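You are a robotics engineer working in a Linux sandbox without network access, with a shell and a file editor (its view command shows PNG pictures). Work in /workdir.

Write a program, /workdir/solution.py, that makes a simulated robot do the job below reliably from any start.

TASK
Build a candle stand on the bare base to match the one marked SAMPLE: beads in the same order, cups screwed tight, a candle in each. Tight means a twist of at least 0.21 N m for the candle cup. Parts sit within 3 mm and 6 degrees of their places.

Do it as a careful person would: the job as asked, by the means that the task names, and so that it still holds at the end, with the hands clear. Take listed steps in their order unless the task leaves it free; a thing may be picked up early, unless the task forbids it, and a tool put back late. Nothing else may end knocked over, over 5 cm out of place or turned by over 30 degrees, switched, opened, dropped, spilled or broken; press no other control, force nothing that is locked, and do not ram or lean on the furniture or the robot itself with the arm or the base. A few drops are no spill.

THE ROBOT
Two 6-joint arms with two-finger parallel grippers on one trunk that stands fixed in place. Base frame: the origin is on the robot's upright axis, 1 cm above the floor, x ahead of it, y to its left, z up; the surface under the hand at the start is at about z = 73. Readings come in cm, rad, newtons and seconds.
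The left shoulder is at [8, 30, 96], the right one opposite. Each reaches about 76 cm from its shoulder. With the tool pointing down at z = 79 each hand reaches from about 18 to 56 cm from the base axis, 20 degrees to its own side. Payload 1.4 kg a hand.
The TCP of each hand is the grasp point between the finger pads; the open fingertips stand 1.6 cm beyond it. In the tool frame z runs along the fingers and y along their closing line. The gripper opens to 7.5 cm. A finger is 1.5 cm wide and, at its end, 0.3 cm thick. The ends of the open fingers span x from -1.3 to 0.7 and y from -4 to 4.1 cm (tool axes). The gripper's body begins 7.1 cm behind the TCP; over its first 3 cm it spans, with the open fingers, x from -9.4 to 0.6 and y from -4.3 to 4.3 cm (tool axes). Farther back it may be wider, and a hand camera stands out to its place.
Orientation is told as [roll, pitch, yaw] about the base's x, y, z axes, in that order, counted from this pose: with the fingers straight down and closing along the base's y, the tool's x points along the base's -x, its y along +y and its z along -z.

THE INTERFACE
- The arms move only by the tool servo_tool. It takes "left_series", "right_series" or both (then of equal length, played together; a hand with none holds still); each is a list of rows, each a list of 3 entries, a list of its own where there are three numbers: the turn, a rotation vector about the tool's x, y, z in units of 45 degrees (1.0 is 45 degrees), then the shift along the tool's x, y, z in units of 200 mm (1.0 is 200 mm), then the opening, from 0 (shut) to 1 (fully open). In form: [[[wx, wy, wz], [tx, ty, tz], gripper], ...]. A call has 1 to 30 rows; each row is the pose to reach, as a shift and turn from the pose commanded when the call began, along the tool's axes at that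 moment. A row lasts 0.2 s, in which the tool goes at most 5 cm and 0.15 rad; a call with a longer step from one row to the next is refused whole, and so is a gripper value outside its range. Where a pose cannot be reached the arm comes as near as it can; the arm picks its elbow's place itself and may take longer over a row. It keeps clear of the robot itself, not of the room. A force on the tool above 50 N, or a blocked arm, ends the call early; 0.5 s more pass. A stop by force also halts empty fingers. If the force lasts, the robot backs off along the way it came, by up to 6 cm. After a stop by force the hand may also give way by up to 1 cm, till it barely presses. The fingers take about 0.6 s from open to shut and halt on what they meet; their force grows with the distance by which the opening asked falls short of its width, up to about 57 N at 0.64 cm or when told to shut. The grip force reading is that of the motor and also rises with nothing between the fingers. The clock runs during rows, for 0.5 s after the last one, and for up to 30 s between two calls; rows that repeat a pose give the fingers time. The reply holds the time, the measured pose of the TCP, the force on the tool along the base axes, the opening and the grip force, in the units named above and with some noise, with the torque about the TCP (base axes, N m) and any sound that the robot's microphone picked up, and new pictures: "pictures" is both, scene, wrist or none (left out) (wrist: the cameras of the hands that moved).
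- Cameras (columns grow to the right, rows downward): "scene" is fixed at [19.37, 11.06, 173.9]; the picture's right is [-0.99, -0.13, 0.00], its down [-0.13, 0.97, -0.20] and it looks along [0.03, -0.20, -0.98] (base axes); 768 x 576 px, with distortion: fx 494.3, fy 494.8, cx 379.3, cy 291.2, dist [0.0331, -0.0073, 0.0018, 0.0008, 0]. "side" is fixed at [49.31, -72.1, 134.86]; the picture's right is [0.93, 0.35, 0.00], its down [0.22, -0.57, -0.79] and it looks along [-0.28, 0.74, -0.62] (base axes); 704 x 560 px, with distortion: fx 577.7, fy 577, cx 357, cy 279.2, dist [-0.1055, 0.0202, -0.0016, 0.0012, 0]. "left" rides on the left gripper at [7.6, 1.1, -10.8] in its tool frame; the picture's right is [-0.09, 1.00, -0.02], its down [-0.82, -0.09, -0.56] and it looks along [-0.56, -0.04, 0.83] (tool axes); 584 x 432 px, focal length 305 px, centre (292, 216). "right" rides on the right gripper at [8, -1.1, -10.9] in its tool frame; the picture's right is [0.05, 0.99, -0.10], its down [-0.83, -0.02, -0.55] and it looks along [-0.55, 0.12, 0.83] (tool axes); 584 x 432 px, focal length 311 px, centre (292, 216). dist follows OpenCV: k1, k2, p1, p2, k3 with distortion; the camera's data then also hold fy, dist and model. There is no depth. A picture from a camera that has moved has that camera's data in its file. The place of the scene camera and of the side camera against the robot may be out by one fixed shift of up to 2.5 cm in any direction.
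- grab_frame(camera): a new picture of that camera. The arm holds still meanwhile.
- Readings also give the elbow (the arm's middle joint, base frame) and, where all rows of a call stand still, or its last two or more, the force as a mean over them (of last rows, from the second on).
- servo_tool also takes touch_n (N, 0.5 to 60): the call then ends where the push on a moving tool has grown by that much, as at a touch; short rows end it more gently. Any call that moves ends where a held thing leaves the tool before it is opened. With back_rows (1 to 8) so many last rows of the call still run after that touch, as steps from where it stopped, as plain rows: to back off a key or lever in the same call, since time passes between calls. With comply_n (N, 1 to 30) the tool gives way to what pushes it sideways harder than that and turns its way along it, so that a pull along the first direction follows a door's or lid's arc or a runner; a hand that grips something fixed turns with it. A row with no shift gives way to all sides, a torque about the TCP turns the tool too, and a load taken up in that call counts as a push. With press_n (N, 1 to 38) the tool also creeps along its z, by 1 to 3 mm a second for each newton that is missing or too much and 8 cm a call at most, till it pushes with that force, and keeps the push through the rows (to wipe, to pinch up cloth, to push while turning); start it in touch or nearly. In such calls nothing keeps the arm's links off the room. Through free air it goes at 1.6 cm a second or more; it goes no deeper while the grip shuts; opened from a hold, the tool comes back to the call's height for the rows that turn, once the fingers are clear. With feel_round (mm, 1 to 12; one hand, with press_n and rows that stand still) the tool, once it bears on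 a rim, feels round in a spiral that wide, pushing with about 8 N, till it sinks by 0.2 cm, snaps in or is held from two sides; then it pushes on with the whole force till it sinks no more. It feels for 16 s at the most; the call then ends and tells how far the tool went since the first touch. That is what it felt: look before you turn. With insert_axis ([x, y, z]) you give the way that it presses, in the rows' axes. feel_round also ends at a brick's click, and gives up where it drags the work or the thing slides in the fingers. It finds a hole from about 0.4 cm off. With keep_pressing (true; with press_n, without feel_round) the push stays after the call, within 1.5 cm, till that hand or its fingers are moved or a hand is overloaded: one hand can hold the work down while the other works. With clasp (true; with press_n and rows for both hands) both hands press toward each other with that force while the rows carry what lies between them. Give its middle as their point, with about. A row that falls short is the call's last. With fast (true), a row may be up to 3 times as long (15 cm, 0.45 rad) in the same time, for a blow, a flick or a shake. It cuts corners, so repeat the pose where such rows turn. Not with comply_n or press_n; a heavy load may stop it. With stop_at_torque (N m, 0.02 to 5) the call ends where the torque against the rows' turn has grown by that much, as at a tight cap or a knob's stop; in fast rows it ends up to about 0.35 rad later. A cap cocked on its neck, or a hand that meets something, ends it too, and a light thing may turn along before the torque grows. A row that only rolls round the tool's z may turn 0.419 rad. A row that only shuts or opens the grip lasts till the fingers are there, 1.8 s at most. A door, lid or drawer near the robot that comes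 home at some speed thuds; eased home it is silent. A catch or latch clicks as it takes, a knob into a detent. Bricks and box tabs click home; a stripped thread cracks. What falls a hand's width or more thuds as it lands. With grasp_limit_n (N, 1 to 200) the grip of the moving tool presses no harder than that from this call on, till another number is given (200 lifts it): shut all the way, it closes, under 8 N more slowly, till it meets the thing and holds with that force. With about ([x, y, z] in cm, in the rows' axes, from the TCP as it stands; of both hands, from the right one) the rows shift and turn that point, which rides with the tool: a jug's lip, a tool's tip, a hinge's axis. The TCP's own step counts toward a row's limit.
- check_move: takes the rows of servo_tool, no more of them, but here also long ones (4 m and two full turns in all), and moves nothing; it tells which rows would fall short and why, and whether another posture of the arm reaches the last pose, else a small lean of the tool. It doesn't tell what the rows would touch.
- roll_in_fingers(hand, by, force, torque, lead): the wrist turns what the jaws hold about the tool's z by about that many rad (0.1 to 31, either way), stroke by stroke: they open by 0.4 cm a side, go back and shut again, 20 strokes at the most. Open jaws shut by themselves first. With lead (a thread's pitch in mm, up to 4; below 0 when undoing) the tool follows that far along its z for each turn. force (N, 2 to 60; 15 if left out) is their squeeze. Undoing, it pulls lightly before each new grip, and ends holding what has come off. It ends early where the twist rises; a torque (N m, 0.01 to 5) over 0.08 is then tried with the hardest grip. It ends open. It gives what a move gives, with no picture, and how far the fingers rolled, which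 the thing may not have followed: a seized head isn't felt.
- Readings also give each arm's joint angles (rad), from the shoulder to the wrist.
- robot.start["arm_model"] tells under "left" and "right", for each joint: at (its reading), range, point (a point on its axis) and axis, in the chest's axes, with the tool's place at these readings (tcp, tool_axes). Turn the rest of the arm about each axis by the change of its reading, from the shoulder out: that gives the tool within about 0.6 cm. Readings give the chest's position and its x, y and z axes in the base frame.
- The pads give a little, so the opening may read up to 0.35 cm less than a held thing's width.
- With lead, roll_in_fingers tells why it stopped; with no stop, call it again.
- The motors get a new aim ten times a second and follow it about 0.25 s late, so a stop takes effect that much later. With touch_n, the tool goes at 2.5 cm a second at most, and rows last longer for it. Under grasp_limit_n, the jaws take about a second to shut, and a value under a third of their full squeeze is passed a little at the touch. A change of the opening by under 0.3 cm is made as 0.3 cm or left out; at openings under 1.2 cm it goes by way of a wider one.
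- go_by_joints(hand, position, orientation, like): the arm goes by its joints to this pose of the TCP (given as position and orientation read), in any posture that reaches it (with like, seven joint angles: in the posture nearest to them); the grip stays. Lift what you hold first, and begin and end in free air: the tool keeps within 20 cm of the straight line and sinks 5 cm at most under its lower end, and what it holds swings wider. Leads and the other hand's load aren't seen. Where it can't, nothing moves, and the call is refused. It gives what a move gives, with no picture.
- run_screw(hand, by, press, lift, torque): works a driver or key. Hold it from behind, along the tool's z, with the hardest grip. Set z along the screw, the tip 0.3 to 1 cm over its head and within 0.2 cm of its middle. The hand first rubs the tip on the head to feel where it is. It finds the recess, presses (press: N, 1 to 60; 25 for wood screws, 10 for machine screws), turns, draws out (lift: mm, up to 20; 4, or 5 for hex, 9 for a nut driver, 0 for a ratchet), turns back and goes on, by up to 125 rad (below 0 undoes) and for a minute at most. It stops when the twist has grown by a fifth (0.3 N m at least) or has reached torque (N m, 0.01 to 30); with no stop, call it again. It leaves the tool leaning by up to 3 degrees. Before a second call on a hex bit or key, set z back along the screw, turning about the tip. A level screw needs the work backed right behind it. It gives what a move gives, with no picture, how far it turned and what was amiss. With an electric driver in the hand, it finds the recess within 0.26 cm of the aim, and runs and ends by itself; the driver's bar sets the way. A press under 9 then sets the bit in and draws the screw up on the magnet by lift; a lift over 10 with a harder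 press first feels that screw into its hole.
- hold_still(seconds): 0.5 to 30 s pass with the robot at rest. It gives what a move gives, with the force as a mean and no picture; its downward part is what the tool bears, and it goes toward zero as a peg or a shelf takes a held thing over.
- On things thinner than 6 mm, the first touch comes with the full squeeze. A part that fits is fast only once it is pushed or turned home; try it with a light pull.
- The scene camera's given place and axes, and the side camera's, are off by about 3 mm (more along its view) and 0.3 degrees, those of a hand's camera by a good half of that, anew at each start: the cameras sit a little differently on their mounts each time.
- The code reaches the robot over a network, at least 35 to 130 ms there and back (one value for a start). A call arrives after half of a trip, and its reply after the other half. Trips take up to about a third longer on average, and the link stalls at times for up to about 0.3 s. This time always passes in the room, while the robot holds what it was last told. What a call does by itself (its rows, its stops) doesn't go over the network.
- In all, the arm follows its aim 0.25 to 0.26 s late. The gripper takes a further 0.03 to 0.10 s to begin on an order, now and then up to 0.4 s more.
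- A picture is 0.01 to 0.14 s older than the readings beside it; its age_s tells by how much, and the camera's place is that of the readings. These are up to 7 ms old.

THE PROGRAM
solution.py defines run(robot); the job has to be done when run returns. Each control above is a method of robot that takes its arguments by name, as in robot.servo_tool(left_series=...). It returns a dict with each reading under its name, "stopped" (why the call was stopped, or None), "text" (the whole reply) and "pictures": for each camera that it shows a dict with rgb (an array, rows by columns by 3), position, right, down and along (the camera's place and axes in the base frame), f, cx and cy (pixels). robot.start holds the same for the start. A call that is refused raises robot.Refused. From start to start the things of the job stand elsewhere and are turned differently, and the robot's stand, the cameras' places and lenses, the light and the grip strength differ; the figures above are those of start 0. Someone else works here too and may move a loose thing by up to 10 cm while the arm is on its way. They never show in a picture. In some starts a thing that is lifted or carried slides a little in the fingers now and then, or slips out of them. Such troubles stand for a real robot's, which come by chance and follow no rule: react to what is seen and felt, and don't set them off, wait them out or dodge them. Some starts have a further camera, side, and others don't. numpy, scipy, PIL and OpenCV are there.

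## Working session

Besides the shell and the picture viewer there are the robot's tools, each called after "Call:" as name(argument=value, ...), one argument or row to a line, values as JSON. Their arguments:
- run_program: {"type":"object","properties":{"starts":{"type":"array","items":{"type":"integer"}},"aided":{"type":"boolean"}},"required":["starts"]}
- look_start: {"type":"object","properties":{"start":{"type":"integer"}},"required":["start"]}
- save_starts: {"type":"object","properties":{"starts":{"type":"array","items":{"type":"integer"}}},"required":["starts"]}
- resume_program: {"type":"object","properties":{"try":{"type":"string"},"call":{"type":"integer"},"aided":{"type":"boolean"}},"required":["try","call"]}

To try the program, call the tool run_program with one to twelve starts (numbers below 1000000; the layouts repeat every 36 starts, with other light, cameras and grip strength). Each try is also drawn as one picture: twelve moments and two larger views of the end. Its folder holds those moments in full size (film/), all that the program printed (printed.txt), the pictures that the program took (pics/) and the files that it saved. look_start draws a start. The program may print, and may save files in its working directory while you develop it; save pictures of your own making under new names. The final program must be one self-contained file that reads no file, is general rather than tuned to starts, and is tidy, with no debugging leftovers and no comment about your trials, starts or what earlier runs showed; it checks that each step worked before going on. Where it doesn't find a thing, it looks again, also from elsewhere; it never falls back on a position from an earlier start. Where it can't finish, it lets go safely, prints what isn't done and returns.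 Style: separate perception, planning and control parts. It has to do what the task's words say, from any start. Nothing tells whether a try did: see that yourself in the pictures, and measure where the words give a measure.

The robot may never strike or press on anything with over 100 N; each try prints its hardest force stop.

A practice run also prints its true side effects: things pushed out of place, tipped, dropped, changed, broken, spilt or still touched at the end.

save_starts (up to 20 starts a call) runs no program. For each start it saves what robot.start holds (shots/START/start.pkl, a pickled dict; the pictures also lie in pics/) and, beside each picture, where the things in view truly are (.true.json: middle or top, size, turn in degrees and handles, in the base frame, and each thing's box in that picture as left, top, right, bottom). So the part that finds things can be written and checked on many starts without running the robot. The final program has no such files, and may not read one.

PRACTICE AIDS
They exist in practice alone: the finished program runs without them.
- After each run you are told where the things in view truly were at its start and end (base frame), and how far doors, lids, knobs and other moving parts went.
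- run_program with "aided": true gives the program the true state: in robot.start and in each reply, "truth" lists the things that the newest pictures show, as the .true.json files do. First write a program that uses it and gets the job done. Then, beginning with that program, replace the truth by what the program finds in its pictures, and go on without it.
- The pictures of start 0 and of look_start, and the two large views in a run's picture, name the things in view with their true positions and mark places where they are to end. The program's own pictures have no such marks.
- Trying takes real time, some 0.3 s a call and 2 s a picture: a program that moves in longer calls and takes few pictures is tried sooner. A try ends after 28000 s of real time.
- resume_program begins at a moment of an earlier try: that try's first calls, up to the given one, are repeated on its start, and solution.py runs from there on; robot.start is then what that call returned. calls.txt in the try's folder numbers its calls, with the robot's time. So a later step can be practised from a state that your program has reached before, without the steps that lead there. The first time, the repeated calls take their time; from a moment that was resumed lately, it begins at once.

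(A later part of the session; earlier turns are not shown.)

View /workdir/view/a.png

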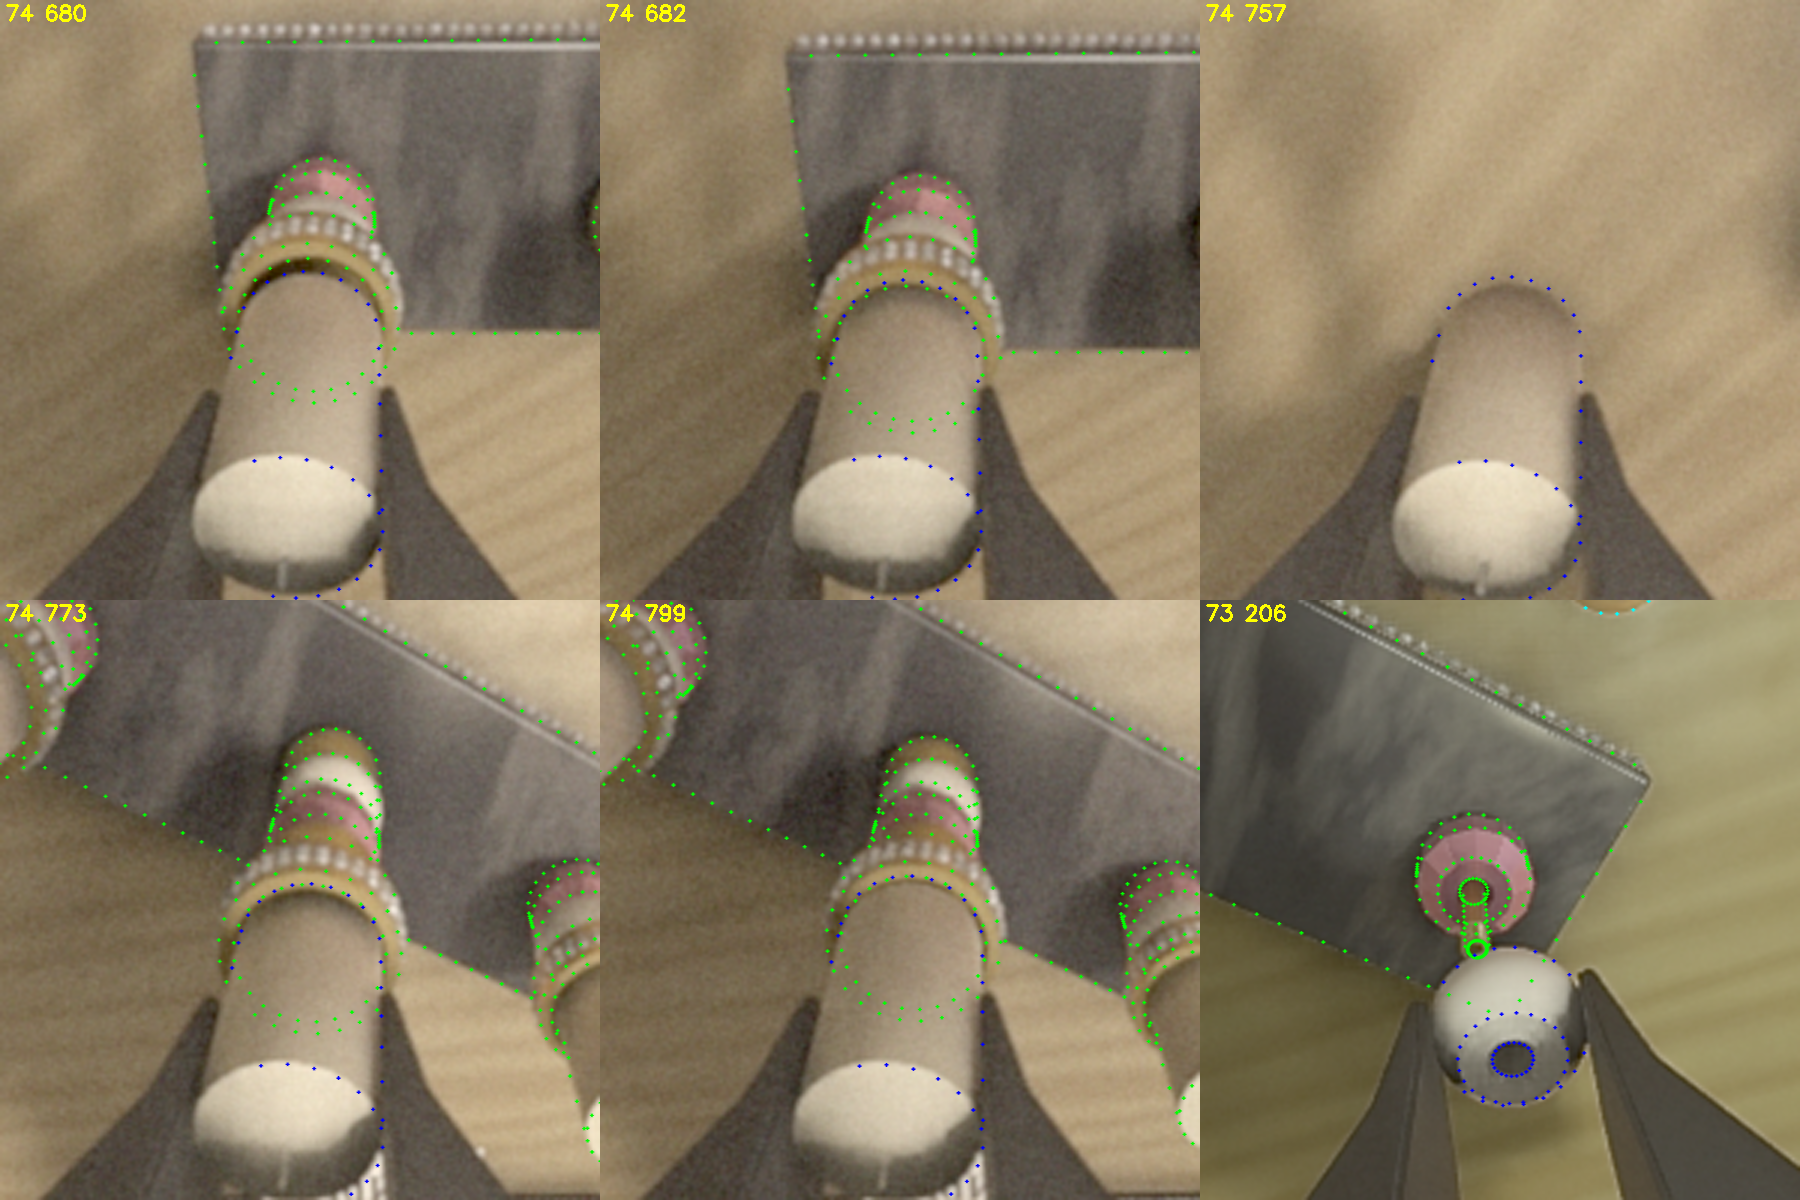

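```bash
cd /workdir && grep -v settle runs/017_start73/out.txt | awk '/ADD 2 cup/,/on cup/' | cut -c1-130
```

```text
ADD 2 cup left [34.27 -4.53] t 709
   look #474 base None n 2 play [0.05 0.05 0.  ] tb 74.28 sc 0.963
   look #477 base None n 2 play [-0.05 -0.04  0.01] tb 74.27 sc 0.963
  width 3.45
   look #480 base None n 0 play [-0.06 -0.06  0.03] tb 74.27 sc 0.963
  held [-0.15 -0.03  2.05] 0.51 size 1.011
  SLID [-0.21 -0.04  0.54] [-0.   -2.63  0.  ] 0.51
   look #482 base 0.49 n 2 play [0.   0.   0.01] tb 74.27 sc 0.963 cup[78 57] 0.00
   look #488 base 0.49 n 2 play [ 0.04 -0.    0.06] tb 74.24 sc 0.963 cup[78 57] 0.00
   poised [ 0.16 -0.04 -0.5 ]
   look #491 base 0.48 n 2 play [ 0.02 -0.    0.03] tb 74.21 sc 0.963 cup[78 57] 0.00
   poised [-0.04  0.08 -0.44]
   look #493 base 0.46 n 1 play [0.01 0.   0.01] tb 74.21 sc 0.963
  peck cup [-0.14 -0.03  0.7 ] [-0.16 -0.06  0.72]
   cup #495 turn 200 d 1.0 dz -0.17 [6.1, -2.1, 5.6] 0.12 T 81.1 154.0 0 [44.4, 21.9] 51.0 0
  pull 0.14
   look #500 base 0.46 n 1 play [-0.02  0.   -0.04] tb 74.22 sc 0.963
  on cup 0.59
```

```bash
cd /workdir && ls && wc -l src/*.py && cat dev/stub.py && cat dev/harness.py && cat dev/live.py
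```

```text
dev
pics
runs
shots
solution.py
src
start0
view
   164 src/a_geometry.py
   152 src/b_shapes.py
   230 src/c_pictures.py
   132 src/d1_calibration.py
   366 src/d2_scene.py
   304 src/e_planning.py
    62 src/f_motion.py
   408 src/g_arm.py
   193 src/h_job.py
  2011 total
import sys; sys.path.insert(0,'/workdir/dev')
import live
def run(robot): live.main(robot)
import sys,os,glob,pickle,types,builtins,traceback,time
import numpy as np
np.set_printoptions(suppress=True,precision=2,linewidth=200)
def source(files=None):
    return '\n\n'.join(open(f).read() for f in (files or sorted(glob.glob('/workdir/src/*.py'))))
def load(save=None):
    m=types.ModuleType('S'); sys.modules['S']=m; m.log=(lambda *a:P(*a)) if save else (lambda *a:print(*a,end=' | '))
    m.probe=lambda *a:None
    if save:
        open(save,'w').write(source()); exec(compile(open(save).read(),save,'exec'),m.__dict__)
    else:
        for f in sorted(glob.glob('/workdir/src/*.py')): exec(compile(open(f).read(),f,'exec'),m.__dict__)
    return m
_f=None
def P(*a):
    global _f
    if _f is None: _f=open('out.txt','w')
    builtins.print(*a,file=_f,flush=True)
def startno(): return int(os.getcwd().split('start')[-1].split('_')[0])
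def slim(rep):
    rep=dict(rep); rep['pictures']={k:{a:b for a,b in v.items() if a!='rgb'} for k,v in (rep.get('pictures') or {}).items()}
    return rep
class Rec:
    """records calls; pictures are read back from pics/"""
    def __init__(s,robot):
        s._r=robot; s.start=robot.start; s.Refused=robot.Refused; s.n=0; s.last=robot.start
        s._f=open('rec.pkl','wb'); pickle.dump(('start',{},slim(robot.start)),s._f); s._f.flush()
    def __getattr__(s,name):
        def call(**kw):
            s.n+=1
            try: rep=getattr(s._r,name)(**kw)
            except s.Refused as e:
                P('REFUSED',s.n,name,e); pickle.dump((name,kw,{'refused':str(e)}),s._f); raise
            pickle.dump((name,kw,slim(rep)),s._f); s._f.flush(); s.last={**s.last,**rep}
            extra=[l for l in rep.get('text','').split('\n') if l and 'joints allow' not in l and not l.startswith(('left_','right_','chest','t:','pictures','picture'))]
            if name!='grab_frame' and (rep.get('stopped') or extra): P('  #%d'%s.n,'TEXT',str(extra)[:400])
            return rep
        return call
def read(run,pics=True):
    import cv2
    out=[];f=open(run+'/rec.pkl','rb')
    while True:
        try: out.append(pickle.load(f))
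        except Exception: break
    class Pic(dict):
        def __missing__(s,k):
            if k=='rgb': return cv2.imread(s['file'])[...,::-1].copy()
            raise KeyError(k)
    files={k:iter(sorted(glob.glob('%s/pics/*_%s.png'%(run,k)),key=lambda f:int(os.path.basename(f).split('_')[0]))) for k in('left','right','scene','side')}
    for n,(name,kw,rep) in enumerate(out):
        for k in list(rep.get('pictures',{})): rep['pictures'][k]=Pic(rep['pictures'][k],file=next(files[k],None))
    return out
import sys; sys.path.insert(0,'/workdir/dev')
from harness import *
S=load('built.py')
from S import *
def main(robot,body=None):
    r=Rec(robot); vf=open('views.pkl','wb'); prev={}
    def probe(what,*a):
        if what=='look':
            arm,v,scores=a; sc=arm.scene
            low=['%s%s %.2f'%(p.kind[:3],np.round(p.spot.xy).astype(int),s) for p,s in scores.items() if p is not sc.base and s is not None and s<.3]
            b=scores.get(sc.base)
            P('   look #%d'%r.n,'base',b if b is None else '%.2f'%b,'n',sum(s is not None for s in scores.values()),'play',v.true_tool.p-sc.calibration.true_pose(arm.hand,v.tool).p,'tb %.2f sc %.3f'%(sc.table,sc.scale),*low)
            pickle.dump(dict(n=r.n,hand=arm.hand,pose=v.pose,true_tool=v.true_tool,load=arm.load,table=sc.table,scale=sc.scale,base=sc.base,sample=sc.sample,stacks=sc.stacks,parts=sc.parts,fn=[f.name for f in traceback.extract_stack()[-5:-1]]),vf); vf.flush()
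        if what=='cup':
            w=a[1]; h=w.arm.hand; T=r.last.get('truth') or []; T=T['things'] if isinstance(T,dict) else T
            c=min([t for t in T if 'cup' in t['name']],key=lambda t:norm(w.arm.pose.p-t['centre']),default=None); b=[t for t in T if 'bare' in t['name']]
            P('   cup #%d'%r.n,a[0],'%.0f d %.1f dz %.2f'%(w.angle/DEG,w.depth,w.arm.pose.p[2]-w.start.p[2]),r.last[h+'_force'],r.last[h+'_wrist_torque'][2],*(['T',c['centre'][2],c['yaw'],c['tilt']] if c else []),*([b[0]['centre'][:2],b[0]['yaw'],b[0]['tilt']] if b else []))
        if what=='survey':
            j=a[0]; sc=j.scene
            P('SURVEY #%d'%r.n,len(sc.parts),' '.join('%s%.2f'%(p.kind[:2],p.score) for p in sc.parts),'/'.join(''.join((k or '?')[0] for k in w) for w in j.wanted),'tb %.2f sc %.3f'%(sc.table,sc.scale))
    S.probe=probe; t=time.time()
    try: (body or S.run)(r)
    except Exception: P(traceback.format_exc()[-1500:])
    P('END calls %d t %.0f real %.0f'%(r.n,r.last['t'],time.time()-t))
```

```bash
cd /workdir && cat src/a_geometry.py src/b_shapes.py src/c_pictures.py
```

```text
"""Builds a candle stand like the sample: threads the beads, screws on the cups, sets the candles.

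The file has four parts: geometry, perception, planning and control. Lengths are in cm and
angles in radians, in the robot's base frame unless a name says otherwise.
"""
import collections
import functools
import itertools
from dataclasses import dataclass

import cv2
import numpy as np
from scipy import ndimage
from scipy.cluster.hierarchy import fclusterdata
from scipy.spatial.distance import cdist
from scipy.spatial.transform import Rotation

# ======================================================================================
# Geometry
# ======================================================================================

HANDS = ("left", "right")
UP = np.array([0.0, 0.0, 1.0])
TOOL_DOWN = np.diag([-1.0, 1.0, -1.0])
JOINTS = [0, 1, 3, 4, 5, 6]  # the readings hold an unused third joint
FULL_OPENING = 7.5
DEG = np.pi / 180


def norm(v):
    return np.linalg.norm(v, axis=-1)


def unit(v):
    v = np.asarray(v, float)
    return v / np.maximum(norm(v), 1e-12)[..., None]


def turn(vector):
    """Rotation matrix of a rotation vector."""
    return cv2.Rodrigues(np.asarray(vector, float))[0]


def turn_vector(matrix):
    return Rotation.from_matrix(matrix).as_rotvec()


def wrap(angle, period=2 * np.pi):
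    return (angle + period / 2) % period - period / 2


def heading(angle):
    """Level unit vector(s) at that angle from the base's x."""
    return np.stack([np.cos(angle), np.sin(angle), np.zeros_like(angle)], axis=-1)


def bearing(v):
    return np.arctan2(v[..., 1], v[..., 0])


def angle_about(axis, a, b):
    """Angle that turns a to b about the axis."""
    return np.arctan2(axis @ np.cross(a, b), a @ b - (a @ axis) * (b @ axis))


def attitude(yaw, lean=0.0, toward=None):
    """Tool axes with the fingers down at that yaw, then leant to point toward a bearing."""
    toward = yaw if toward is None else toward
    return turn(lean * heading(toward - np.pi / 2)) @ turn(yaw * UP) @ TOOL_DOWN


@dataclass
class Pose:
    """A frame: its axes are the columns of R, its origin is p."""
    R: np.ndarray
    p: np.ndarray

    def __matmul__(self, other):
        return Pose(self.R @ other.R, self.R @ other.p + self.p)

    def inverse(self):
        return Pose(self.R.T, -self.R.T @ self.p)

    def to_world(self, points):
        return np.asarray(points) @ self.R.T + self.p

    def to_local(self, points):
        return (np.asarray(points) - self.p) @ self.R

    def shifted(self, shift):
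        return Pose(self.R, self.p + shift)

    def toward(self, other, share):
        step = turn(share * turn_vector(other.R @ self.R.T))
        return Pose(step @ self.R, self.p + share * (other.p - self.p))

    def gap(self, other):
        """Distance and angle to another pose."""
        return norm(other.p - self.p), norm(turn_vector(other.R @ self.R.T))


class Chain:
    """Kinematics of one arm: a swivel, three pitch joints, a side joint and a roll."""

    LINK_MASSES = (1.4, 1.0, 0.45, 0.4, 0.6)  # kg, rough: only used to shape the sag

    def __init__(self, model, chest):
        self.at = np.array(model["at"])[JOINTS]
        self.limits = np.array(model["range"])[JOINTS]
        self.axes = unit(np.array(model["axis"])[JOINTS]) @ chest.R.T
        self.points = chest.to_world(np.array(model["point"])[JOINTS])
        axes = Rotation.from_matrix(np.array(model["tool_axes"]).T).as_matrix()
        self.tool = chest @ Pose(axes, np.array(model["tcp"]))
        self.shoulder = np.r_[self.points[0, :2], chest.p[2]]
        self.outward = np.cross(self.axes[1], UP)
        wrist = self.points[5] + self.axes[5] * (self.axes[5] @ (self.points[4] - self.points[5]))
        self.wrist_in_tool = self.tool.to_local(wrist)
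        corners = np.array([*self.points[1:4], wrist]) - self.shoulder
        flat = corners @ UP + 1j * (corners @ self.outward)  # the arm's plane as complex numbers
        self.root, self.links = flat[0], np.diff(flat)

    def forward(self, q):
        """The tool's pose, and each joint's axis and a point on it."""
        moved = Pose(np.eye(3), np.zeros(3))
        axes, points = np.empty((6, 3)), np.empty((6, 3))
        for k in range(6):
            axes[k], points[k] = moved.R @ self.axes[k], moved.to_world(self.points[k])
            step = turn(self.axes[k] * (q[k] - self.at[k]))
            moved = moved @ Pose(step, self.points[k] - step @ self.points[k])
        return moved @ self.tool, axes, points

    def gravity_torques(self, q):
        tool, axes, points = self.forward(q)
        centres = np.array([(points[1] + points[2]) / 2, (points[2] + points[3]) / 2,
                            points[4], points[5], points[5] + 5 * tool.R[:, 2]])
        weights = -0.0981 * np.outer(self.LINK_MASSES, UP)
        moments = np.cross(centres[None] - points[:, None], weights[None])
        return np.triu(np.einsum("jlk,jk->jl", moments, axes), -1).sum(axis=1)

    def inverse(self, pose):
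        """Joint angles for a pose with the elbow up, and the reach that is left over."""
        wrist = pose.to_world(self.wrist_in_tool) - self.shoulder
        outward = unit(wrist * [1, 1, 0])
        last = pose.R[:, 2] @ UP + 1j * (pose.R[:, 2] @ outward)
        last *= abs(self.links[2]) / max(abs(last), 1e-9)
        span = wrist @ UP + 1j * (wrist @ outward) - last - self.root
        upper, fore = abs(self.links[0]), abs(self.links[1])
        cosine = (upper ** 2 + abs(span) ** 2 - fore ** 2) / (2 * upper * abs(span))
        first = upper * span / abs(span) * np.exp(-1j * np.arccos(np.clip(cosine, -1, 1)))
        pitches = np.angle(np.array([first, span - first, last]) / self.links)
        swivel = angle_about(self.axes[0], self.outward, outward)
        carried = turn(swivel * self.axes[0]) @ turn(pitches[2] * self.axes[1])
        rest = carried.T @ pose.R @ self.tool.R.T
        side = angle_about(self.axes[4], self.axes[5], rest @ self.axes[5])
        rest = turn(-side * self.axes[4]) @ rest
        roll = angle_about(self.axes[5], self.axes[4], rest @ self.axes[4])
        change = np.r_[swivel, np.diff(pitches, prepend=0.0), side, roll]
        middle = self.limits.mean(axis=1)
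        return middle + wrap(self.at + change - middle), upper + fore - abs(span)

    def reaches(self, pose, slack=0.5, margin=0.04):
        q, left_over = self.inverse(pose)
        inside = np.all(q > self.limits[:, 0] + margin) and np.all(q < self.limits[:, 1] - margin)
        return bool(inside and left_over > slack)
@dataclass
class Outline:
    """Points on the edges that a thing shows, the edges' directions, and their weights."""
    points: np.ndarray
    tangents: np.ndarray
    weights: np.ndarray

    @staticmethod
    def join(outlines):
        return Outline(np.concatenate([o.points for o in outlines], axis=-2),
                       np.concatenate([o.tangents for o in outlines], axis=-2),
                       np.concatenate([o.weights for o in outlines], axis=-1))

    def placed(self, pose, scale=1.0):
        return Outline(pose.to_world(scale * self.points), self.tangents @ pose.R.T, self.weights)


@dataclass(frozen=True)
class Turned:
    """A round shape, standing on the origin, at its nominal size.

    A ring is (radius, height, weight, slopes of the two faces that meet in it); a slope is the
    elevation of the face's normal in degrees. A wall is (radius, bottom, top, weight), a ball is
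    (radius, weight) and a hollow is (radius, height of its floor, weight).
    """
    radius: float
    height: float
    rings: tuple
    wall: tuple = None
    ball: tuple = None
    hollow: tuple = None

    def outline(self, eye, count=24):
        """The edges seen from an eye point (or an array of them) in the shape's own frame."""
        eye = np.asarray(eye)[..., None, :]
        angles = np.arange(count) * 2 * np.pi / count
        pieces = [self._ring(eye, angles, *ring) for ring in self.rings]
        if self.wall:
            pieces += [self._wall(eye, count // 4, side) for side in (-1, 1)]
        if self.ball:
            pieces.append(self._horizon(eye, angles))
        if self.hollow:
            pieces.append(self._floor(eye, angles))
        return Outline.join(pieces)

    @staticmethod
    def _ring(eye, angles, radius, height, weight, slopes):
        outward = heading(angles)
        points = radius * outward + height * UP + 0 * eye
        sight = unit(eye - points)
        facing = np.max([np.sum(sight * (np.cos(s * DEG) * outward + np.sin(s * DEG) * UP), -1)
                         for s in slopes], axis=0)
        return Outline(points, np.cross(UP, outward) + 0 * eye, weight * (facing > 0) / len(angles))

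    def _wall(self, eye, count, side):
        radius, bottom, top, weight = self.wall
        away = np.maximum(norm(eye[..., :2]), radius)
        outward = heading(bearing(eye) + side * np.arccos(radius / away))
        points = radius * outward + np.outer(np.linspace(bottom, top, 2 * count + 1)[1::2], UP)
        seen = np.minimum(2 * (away - radius) / norm(eye - points), 1)
        return Outline(points, UP + 0 * points, weight * seen / (2 * count))

    def _floor(self, eye, angles):
        radius, floor, weight = self.hollow
        ring = self._ring(eye, angles, radius, floor, weight, (90,))
        at_rim = ring.points + (eye - ring.points) * (self.height - floor) / np.maximum(eye[..., 2:] - floor, 0.1)
        return Outline(ring.points, ring.tangents, ring.weights * (norm(at_rim[..., :2]) < 0.92 * radius))

    def _horizon(self, eye, angles):
        radius, weight = self.ball
        sight = eye - self.height / 2 * UP
        sine = radius / norm(sight)[..., None]
        first = unit(np.cross(sight, [0.6, 0.8, 0.0]))
        outward = np.cos(angles)[:, None] * first + np.sin(angles)[:, None] * np.cross(unit(sight), first)
        points = radius * (sine * unit(sight) + np.sqrt(1 - sine ** 2) * outward)
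        seen = np.abs(points[..., 2]) < self.height / 2
        return Outline(points + self.height / 2 * UP, np.cross(unit(sight), outward),
                       weight * seen / len(angles))


ROUND_BEAD = Turned(1.395, 2.12, ball=(1.385, 1.3),
                    rings=((0.34, 2.08, 1.0, (90,)), (0.915, 2.08, 0.7, (90, 50))))
CUT_BEAD = Turned(1.395, 2.12, wall=(1.365, 0.6, 1.52, 0.2),
                  rings=((0.33, 2.07, 1.0, (90,)), (0.845, 2.07, 0.5, (90, 40)),
                         (1.365, 1.52, 1.0, (40, 0)), (1.365, 0.6, 0.7, (0, -40))))
CUP = Turned(1.875, 2.6, hollow=(1.53, 1.3, 0.8),
             rings=((1.53, 2.6, 1.0, (90,)), (1.83, 2.6, 1.0, (90, 0)), (1.78, 0.95, 0.8, (0,))))
CANDLE = Turned(1.445, 6.0, wall=(1.445, 0.0, 6.0, 0.8),
                rings=((1.445, 6.0, 1.2, (90, 0)), (1.445, 0.0, 0.6, (0, -90))))
SHAPES = {"crystal": CUT_BEAD, "pearl": ROUND_BEAD, "metal": ROUND_BEAD, "cup": CUP, "candle": CANDLE}
BEAD_TINTS = {"crystal": (0.54, 0.0), "pearl": (0.13, 0.15), "metal": (0.31, 0.56)}  # log r/g, log g/b

PLATE = np.array([11.54, 3.84, 1.6])  # half the length, half the width, the thickness
ROD_FEET = np.array([[-8.46, 0.0, 0.0], [0.0, 0.0, 0.0], [8.46, 0.0, 0.0]])
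ROD_BEADS = (2, 4, 2)
ROD_RADIUS = 0.25
ROD_TIPS = PLATE[2] + ROUND_BEAD.height * np.array(ROD_BEADS) + 0.79
CUP_FLOOR = 1.43


def seat_of(rod, level):
    """Where the foot of a rod's part number `level` belongs, in the stand's frame."""
    beads = min(level, ROD_BEADS[rod])
    return ROD_FEET[rod] + (PLATE[2] + ROUND_BEAD.height * beads + CUP_FLOOR * (level > beads)) * UP


def mouth_of(rod, level):
    """Where that part's foot goes in: at the rod's tip, or at the cup's rim."""
    if level > ROD_BEADS[rod]:
        return seat_of(rod, ROD_BEADS[rod]) + CUP.height * UP
    return ROD_FEET[rod] + ROD_TIPS[rod] * UP


def plate_outline():
    corners = PLATE * [[1, 1, 1], [-1, 1, 1], [-1, -1, 1], [1, -1, 1]]
    sides = []
    for start, end in zip(corners, np.roll(corners, -1, axis=0)):
        points = np.linspace(start, end, int(norm(end - start) / 0.6))[1:-1]
        sides.append(Outline(points, unit(end - start) + 0 * points, np.full(len(points), 0.03)))
    return Outline.join(sides)


def rod_outline(rod, eye, beads=0):
    """The edges of what stands out of a rod above that many beads."""
    bottom, tip = seat_of(rod, beads)[2], ROD_TIPS[rod]
    shape = Turned(ROD_RADIUS, tip, rings=((0.8 * ROD_RADIUS, tip, 0.3, (90, 0)),),
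                   wall=(ROD_RADIUS, bottom, tip, 0.15 * (tip - bottom)))
    return shape.outline(eye - ROD_FEET[rod], 40).placed(Pose(np.eye(3), ROD_FEET[rod]))


def unhidden(points, eye, discs):
    """Which points the eye sees past level discs (x, y, z, radius)."""
    rise = discs[:, 2] - points[:, 2:]
    crossing = points[:, None] + (eye - points)[:, None] * (rise / np.maximum(eye[2] - points[:, 2:], 0.1))[..., None]
    return ~np.any((rise > 0.15) & (norm(crossing[..., :2] - discs[:, :2]) < discs[:, 3]), axis=1)


def stand_outline(stacks, eye):
    """The edges of a stand that has these kinds of parts on its rods."""
    pieces, discs = [plate_outline()], []
    for rod, stack in enumerate(stacks):
        if "cup" not in stack:
            pieces.append(rod_outline(rod, eye, len(stack)))
        for level, kind in enumerate(stack):
            seat, shape = seat_of(rod, level), SHAPES[kind]
            edges = shape.outline(eye - seat).placed(Pose(np.eye(3), seat))
            pieces.append(Outline(edges.points, edges.tangents, 0.4 * edges.weights))
            discs += [np.r_[seat + share * shape.height * UP, 0.9 * shape.radius]
                      for share in ((0.3, 0.5, 0.7) if kind in BEAD_TINTS else (0.2, 0.4, 0.6, 0.8, 1.0))]
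    whole = Outline.join(pieces)
    shown = (whole.weights > 0) & unhidden(whole.points, eye, np.reshape(discs, (-1, 4)))
    return Outline(whole.points[shown], whole.tangents[shown], whole.weights[shown])
# ======================================================================================
# Perception
# ======================================================================================


def finger_hulls(opening):
    """Corners, in the tool frame, of convex pieces that cover the fingers and their rail."""
    finger = [(0.7, 0.4, 1.75), (-0.8, 0.4, 1.75), (0.1, 3.4, -5.4), (-7.0, 3.4, -4.6), (0.7, 2.4, -8.0)]
    hulls = [np.array([(x, side * (opening / 2 + y), z) for x, thick, z in finger for y in (-0.12, thick)])
             for side in (-1, 1)]
    return hulls + [np.array(list(itertools.product((0.0, -10.0), (-6.0, 6.0), (-5.7, -9.5))))]


def camera_pose(picture):
    axes = np.array([picture["right"], picture["down"], picture["along"]]).T
    return Pose(Rotation.from_matrix(axes).as_matrix(), np.array(picture["position"], float))


class View:
    """A hand camera's picture. Its pose starts as the told one and is then calibrated."""

    CHANNELS = np.array([[0.35, 0.45, 0.2], [0.9, -0.9, 0.0], [0.4, 0.4, -0.8]], np.float32)

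    def __init__(self, picture, hand, mount, joints, opening):
        self.rgb, self.hand, self.mount, self.joints = picture["rgb"], hand, mount, joints
        self.focal, self.middle = picture["f"], np.array([picture["cx"], picture["cy"]]) - 0.5
        self.pose = camera_pose(picture)
        self.tool = self.true_tool = self.pose @ mount.inverse()
        self.clear = np.zeros(self.rgb.shape[:2], np.uint8)
        self.clear[3:-3, 3:-3] = 1
        for hull in finger_hulls(opening):
            self.cover(self.tool.to_world(hull))

    def cover(self, points):
        """Marks what lies behind the hull of these points as hidden."""
        cv2.fillConvexPoly(self.clear, cv2.convexHull(np.round(self.project(points)).astype(np.int32)), 0)
        View.edge_field.cache_clear()

    def project(self, points):
        local = self.pose.to_local(points)
        return local[..., :2] / np.maximum(local[..., 2:], 1e-3) * self.focal + self.middle

    def on_level(self, pixels, height):
        """Where the rays of these pixels meet a level plane."""
        flat = (np.asarray(pixels) - self.middle) / self.focal
        rays = np.concatenate([flat, np.ones_like(flat[..., :1])], axis=-1) @ self.pose.R.T
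        return self.pose.p + rays * (height - self.pose.p[2]) / np.minimum(rays[..., 2:], -0.05)

    @staticmethod
    def sample(image, pixels):
        flat = np.clip(np.reshape(pixels, (-1, 2)), -9, 9999).astype(np.float32)
        rows = np.resize(flat, (len(flat) // 512 + 1, 512, 2))
        values = cv2.remap(image, rows, None, cv2.INTER_LINEAR).reshape(-1, *image.shape[2:])
        return values[:len(flat)].reshape(np.shape(pixels)[:-1] + image.shape[2:])

    def sees(self, points):
        return self.sample(self.clear, self.project(points)) > 0

    def colours(self, points):
        return self.sample(self.rgb, self.project(points)).astype(float)

    @functools.lru_cache(maxsize=1)
    def gradients(self):
        """Colour gradients (rows, columns, channel) along x and y, in units of a faint edge."""
        image = cv2.GaussianBlur(self.rgb.astype(np.float32) @ self.CHANNELS.T, (0, 0), 0.6)
        light = np.sqrt(cv2.GaussianBlur(image[..., 0], (0, 0), 12) + 15)[..., None]
        gx, gy = (cv2.Scharr(image, -1, *order) / light for order in ((1, 0), (0, 1)))
        faint = 2.2 * np.median(np.hypot(norm(gx), norm(gy))[self.clear > 0])
        return gx / faint, gy / faint

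    @functools.lru_cache(maxsize=1)
    def edge_field(self):
        """Each pixel's edge direction as a doubled angle, of length 0 (flat) to 1 (clear)."""
        gx, gy = self.gradients()
        xx, yy, xy = (gx * gx).sum(2), (gy * gy).sum(2), (gx * gy).sum(2)
        return np.dstack([xx - yy, 2 * xy]) * (self.clear / (xx + yy + 1))[..., None]

    def trace(self, outline):
        """An outline's pixels, their normals in the picture and the weights of those in view."""
        pixels = self.project(outline.points)
        along = unit(self.project(outline.points + 0.01 * outline.tangents) - pixels)
        return pixels, along[..., ::-1] * [1, -1], outline.weights * self.sample(self.clear, pixels)

    def rate_shifts(self, outline, shifts):
        """The weight of the outline that lies on edges, for each of these shifts in space."""
        _, normals, weights = self.trace(outline)
        used = weights > 0
        met = self.sample(self.edge_field(), self.project(outline.points[used] + shifts[:, None]))
        return np.einsum("spk,pk->s", met, heading(2 * bearing(normals[used]))[:, :2] * weights[used, None])

    def edge_quality(self, pixels, normals):
        """Strength of the edges across these normals, and how clear they are (-1 to 1)."""
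        gx, gy = (self.sample(g, pixels) for g in self.gradients())
        across = np.sum((gx * normals[..., :1] + gy * normals[..., 1:]) ** 2, axis=-1)
        total = np.sum(gx ** 2 + gy ** 2, axis=-1)
        return np.sqrt(across), (2 * across - total) / (total + 1)

    def best_shift(self, outline, reach):
        """The shift in pixels, within reach, at which the outline lies best on edges."""
        pixels, normals, weights = self.trace(outline)
        steps = np.linspace(-reach, reach, 2 * int(reach / 1.2) + 3)
        shifts = np.stack(np.meshgrid(steps, steps), axis=-1).reshape(-1, 2)
        shifts = shifts[norm(shifts) <= reach]
        used = weights > 0
        quality = self.edge_quality(pixels[used] + shifts[:, None], normals[used])[1]
        fit = quality @ weights[used] * (1 - 0.1 * (norm(shifts) / reach) ** 2)
        return shifts[np.argmax(fit)]

    def edges_near(self, pixels, normals):
        """Offsets along the normals of the edges close by, with weights (0 where there is none)."""
        offsets = np.arange(-5.0, 5.5)
        strength, quality = self.edge_quality(pixels[:, None] + offsets[:, None] * normals[:, None],
                                              normals[:, None])
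        before, here, after = strength[:, :-2], strength[:, 1:-1], strength[:, 2:]
        peak = (here > before) & (here >= after)
        fine = 0.5 * (after - before) / np.maximum(2 * here - before - after, 1e-6)
        share = here / (strength.max(axis=1, keepdims=True) + 1e-6)
        return offsets[1:-1] + peak * fine, peak * np.maximum(quality[:, 1:-1], 0) * np.sqrt(share)


@dataclass
class Match:
    """How an outline came to lie on a picture's edges."""
    change: np.ndarray  # the fitted parameters
    score: float  # 0 to 1, over what is in view
    seen: float  # share of the outline that is in view
    pixels: np.ndarray  # the edge found for each outline point
    normals: np.ndarray
    weights: np.ndarray


def match_outline(view, outline_at, spreads, reach=0.0):
    """Fits the parameters of outline_at, each expected within its spread, to the picture."""
    spreads = np.asarray(spreads, float)
    change = np.zeros(len(spreads))
    shift = view.best_shift(outline_at(change), reach) if reach else np.zeros(2)
    for width in (1.6, 1.1, 0.8):
        outline = outline_at(change)
        pixels, normals, weights = view.trace(outline)
        slopes = np.stack([np.sum((view.project(outline_at(change + nudge).points) - pixels) * normals, 1)
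                           for nudge in np.diag(0.01 * spreads)], axis=1) / 0.01
        offsets, quality = view.edges_near(pixels + shift, normals)
        expected = normals @ shift
        offsets, shift = offsets + expected[:, None], np.zeros(2)
        for _ in range(4):
            votes = quality * np.exp(-0.5 * ((offsets - expected[:, None]) / width) ** 2)
            support = votes.sum(axis=1)
            found = (votes * offsets).sum(axis=1) / (support + 1e-9)
            trust = 20 * weights * support / (support + 0.15) / width ** 2
            step = np.linalg.solve(slopes.T @ (trust[:, None] * slopes) + np.eye(len(spreads)),
                                   slopes.T @ (trust * found) - change / spreads)
            expected = slopes @ step
        change = change + step * spreads
    support = weights * np.minimum(support, 1)
    return Match(change, support.sum() / (weights.sum() + 1e-9), weights.sum() / (outline.weights.sum() + 1e-9),
                 pixels + found[:, None] * normals, normals, support)


def outline_of(shape, pose, scale, view, count=24):
    return shape.outline(pose.to_local(view.pose.p) / scale, count).placed(pose, scale)


def match_standing(view, shape, foot, scale, reach=0.3):
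    """Fits an upright shape whose foot is within reach (cm) of that point. Returns foot and match.

    The foot keeps its height, or, where the view is too flat for that, its distance.
    """
    sight = unit(view.pose.p - foot)
    aside = heading(bearing(sight) + np.pi / 2)
    plane = np.array([aside, np.cross(aside, UP if sight[2] > 0.55 else sight)])

    def outline_at(change):
        return outline_of(shape, Pose(np.eye(3), foot + change @ plane), scale, view)

    match = match_outline(view, outline_at, [reach + 0.3] * 2, reach * view.focal / norm(foot - view.pose.p))
    return foot + match.change @ plane, match


def apparent_size(view, shape, pose, scale):
    """The scale at which a shape at a known distance fits the picture."""
    def outline_at(change):
        moved = pose.shifted(view.pose.R[:, :2] @ change[:2] - change[2] * shape.height * pose.R[:, 2])
        return outline_of(shape, moved, scale + change[2], view, 64)

    return scale + match_outline(view, outline_at, [0.3, 0.3, 0.02], 3).change[2]


def match_held(view, shape, pose, size, reach):
    """Fits a shape that is near this pose in the tool frame, up to reach (cm) along the fingers."""
    shifts = np.array(list(itertools.product(np.arange(-0.5, 0.501, 0.05 / reach) * reach, np.linspace(-0.2, 0.2, 9),
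                                             np.arange(-1, 1.001, 0.08 / reach) * reach)))
    rates = view.rate_shifts(outline_of(shape, view.true_tool @ pose, size, view, 32), shifts @ view.true_tool.R.T)
    pose = pose.shifted(shifts[np.argmax(rates * (1 - 0.08 * norm(shifts)))])
    top = pose.to_world(size * shape.height * UP)

    def pose_at(change):
        tilt = turn(np.r_[change[3:], 0])
        return Pose(tilt, top - tilt @ top + change[:3]) @ pose

    match = match_outline(view, lambda change: outline_of(shape, view.true_tool @ pose_at(change), size, view, 64),
                          [0.3, 0.3, 0.3, 0.01, 0.08])
    return pose_at(match.change), match


def spot_standing(view, shape, level, scale, least=0.33):
    """Feet of everything in the picture that looks like this shape standing on that level."""
    rows, columns = view.clear.shape
    coarse, fine = (columns // 24, rows // 24), (columns * 2 // 3, rows * 2 // 3)

    def grid(size):
        axes = [(np.arange(n) + 0.5) * full / n - 0.5 for n, full in zip(size, (columns, rows))]
        return np.stack(np.meshgrid(*axes), axis=-1).astype(np.float32)

    top = scale * shape.height
    feet = view.on_level(grid(coarse), level + top) - top * UP
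    outline = shape.outline((view.pose.p - feet) / scale, 16)
    pixels, normals, _ = view.trace(Outline(feet[:, :, None] + scale * outline.points,
                                            outline.tangents, outline.weights))
    doubled = 2 * bearing(normals)
    share = outline.weights / outline.weights.sum(axis=-1, keepdims=True)
    template = np.concatenate([pixels - grid(coarse)[:, :, None],
                               heading(doubled)[..., :2] * share[..., None]], axis=-1).astype(np.float32)
    edges, anchors, score = cv2.GaussianBlur(view.edge_field(), (0, 0), 0.7), grid(fine), 0
    for k in range(template.shape[2]):
        layer = cv2.resize(template[:, :, k], fine)
        met = cv2.remap(edges, anchors + layer[..., :2], None, cv2.INTER_LINEAR)
        score = score + met[..., 0] * layer[..., 2] + met[..., 1] * layer[..., 3]
    peaks = (score > least) & (score == ndimage.maximum_filter(score, 11))
    feet = view.on_level(anchors[peaks][np.argsort(-score[peaks])], level + top) - top * UP
    return feet[unit(view.pose.p - feet)[:, 2] > 0.45][:16]
```

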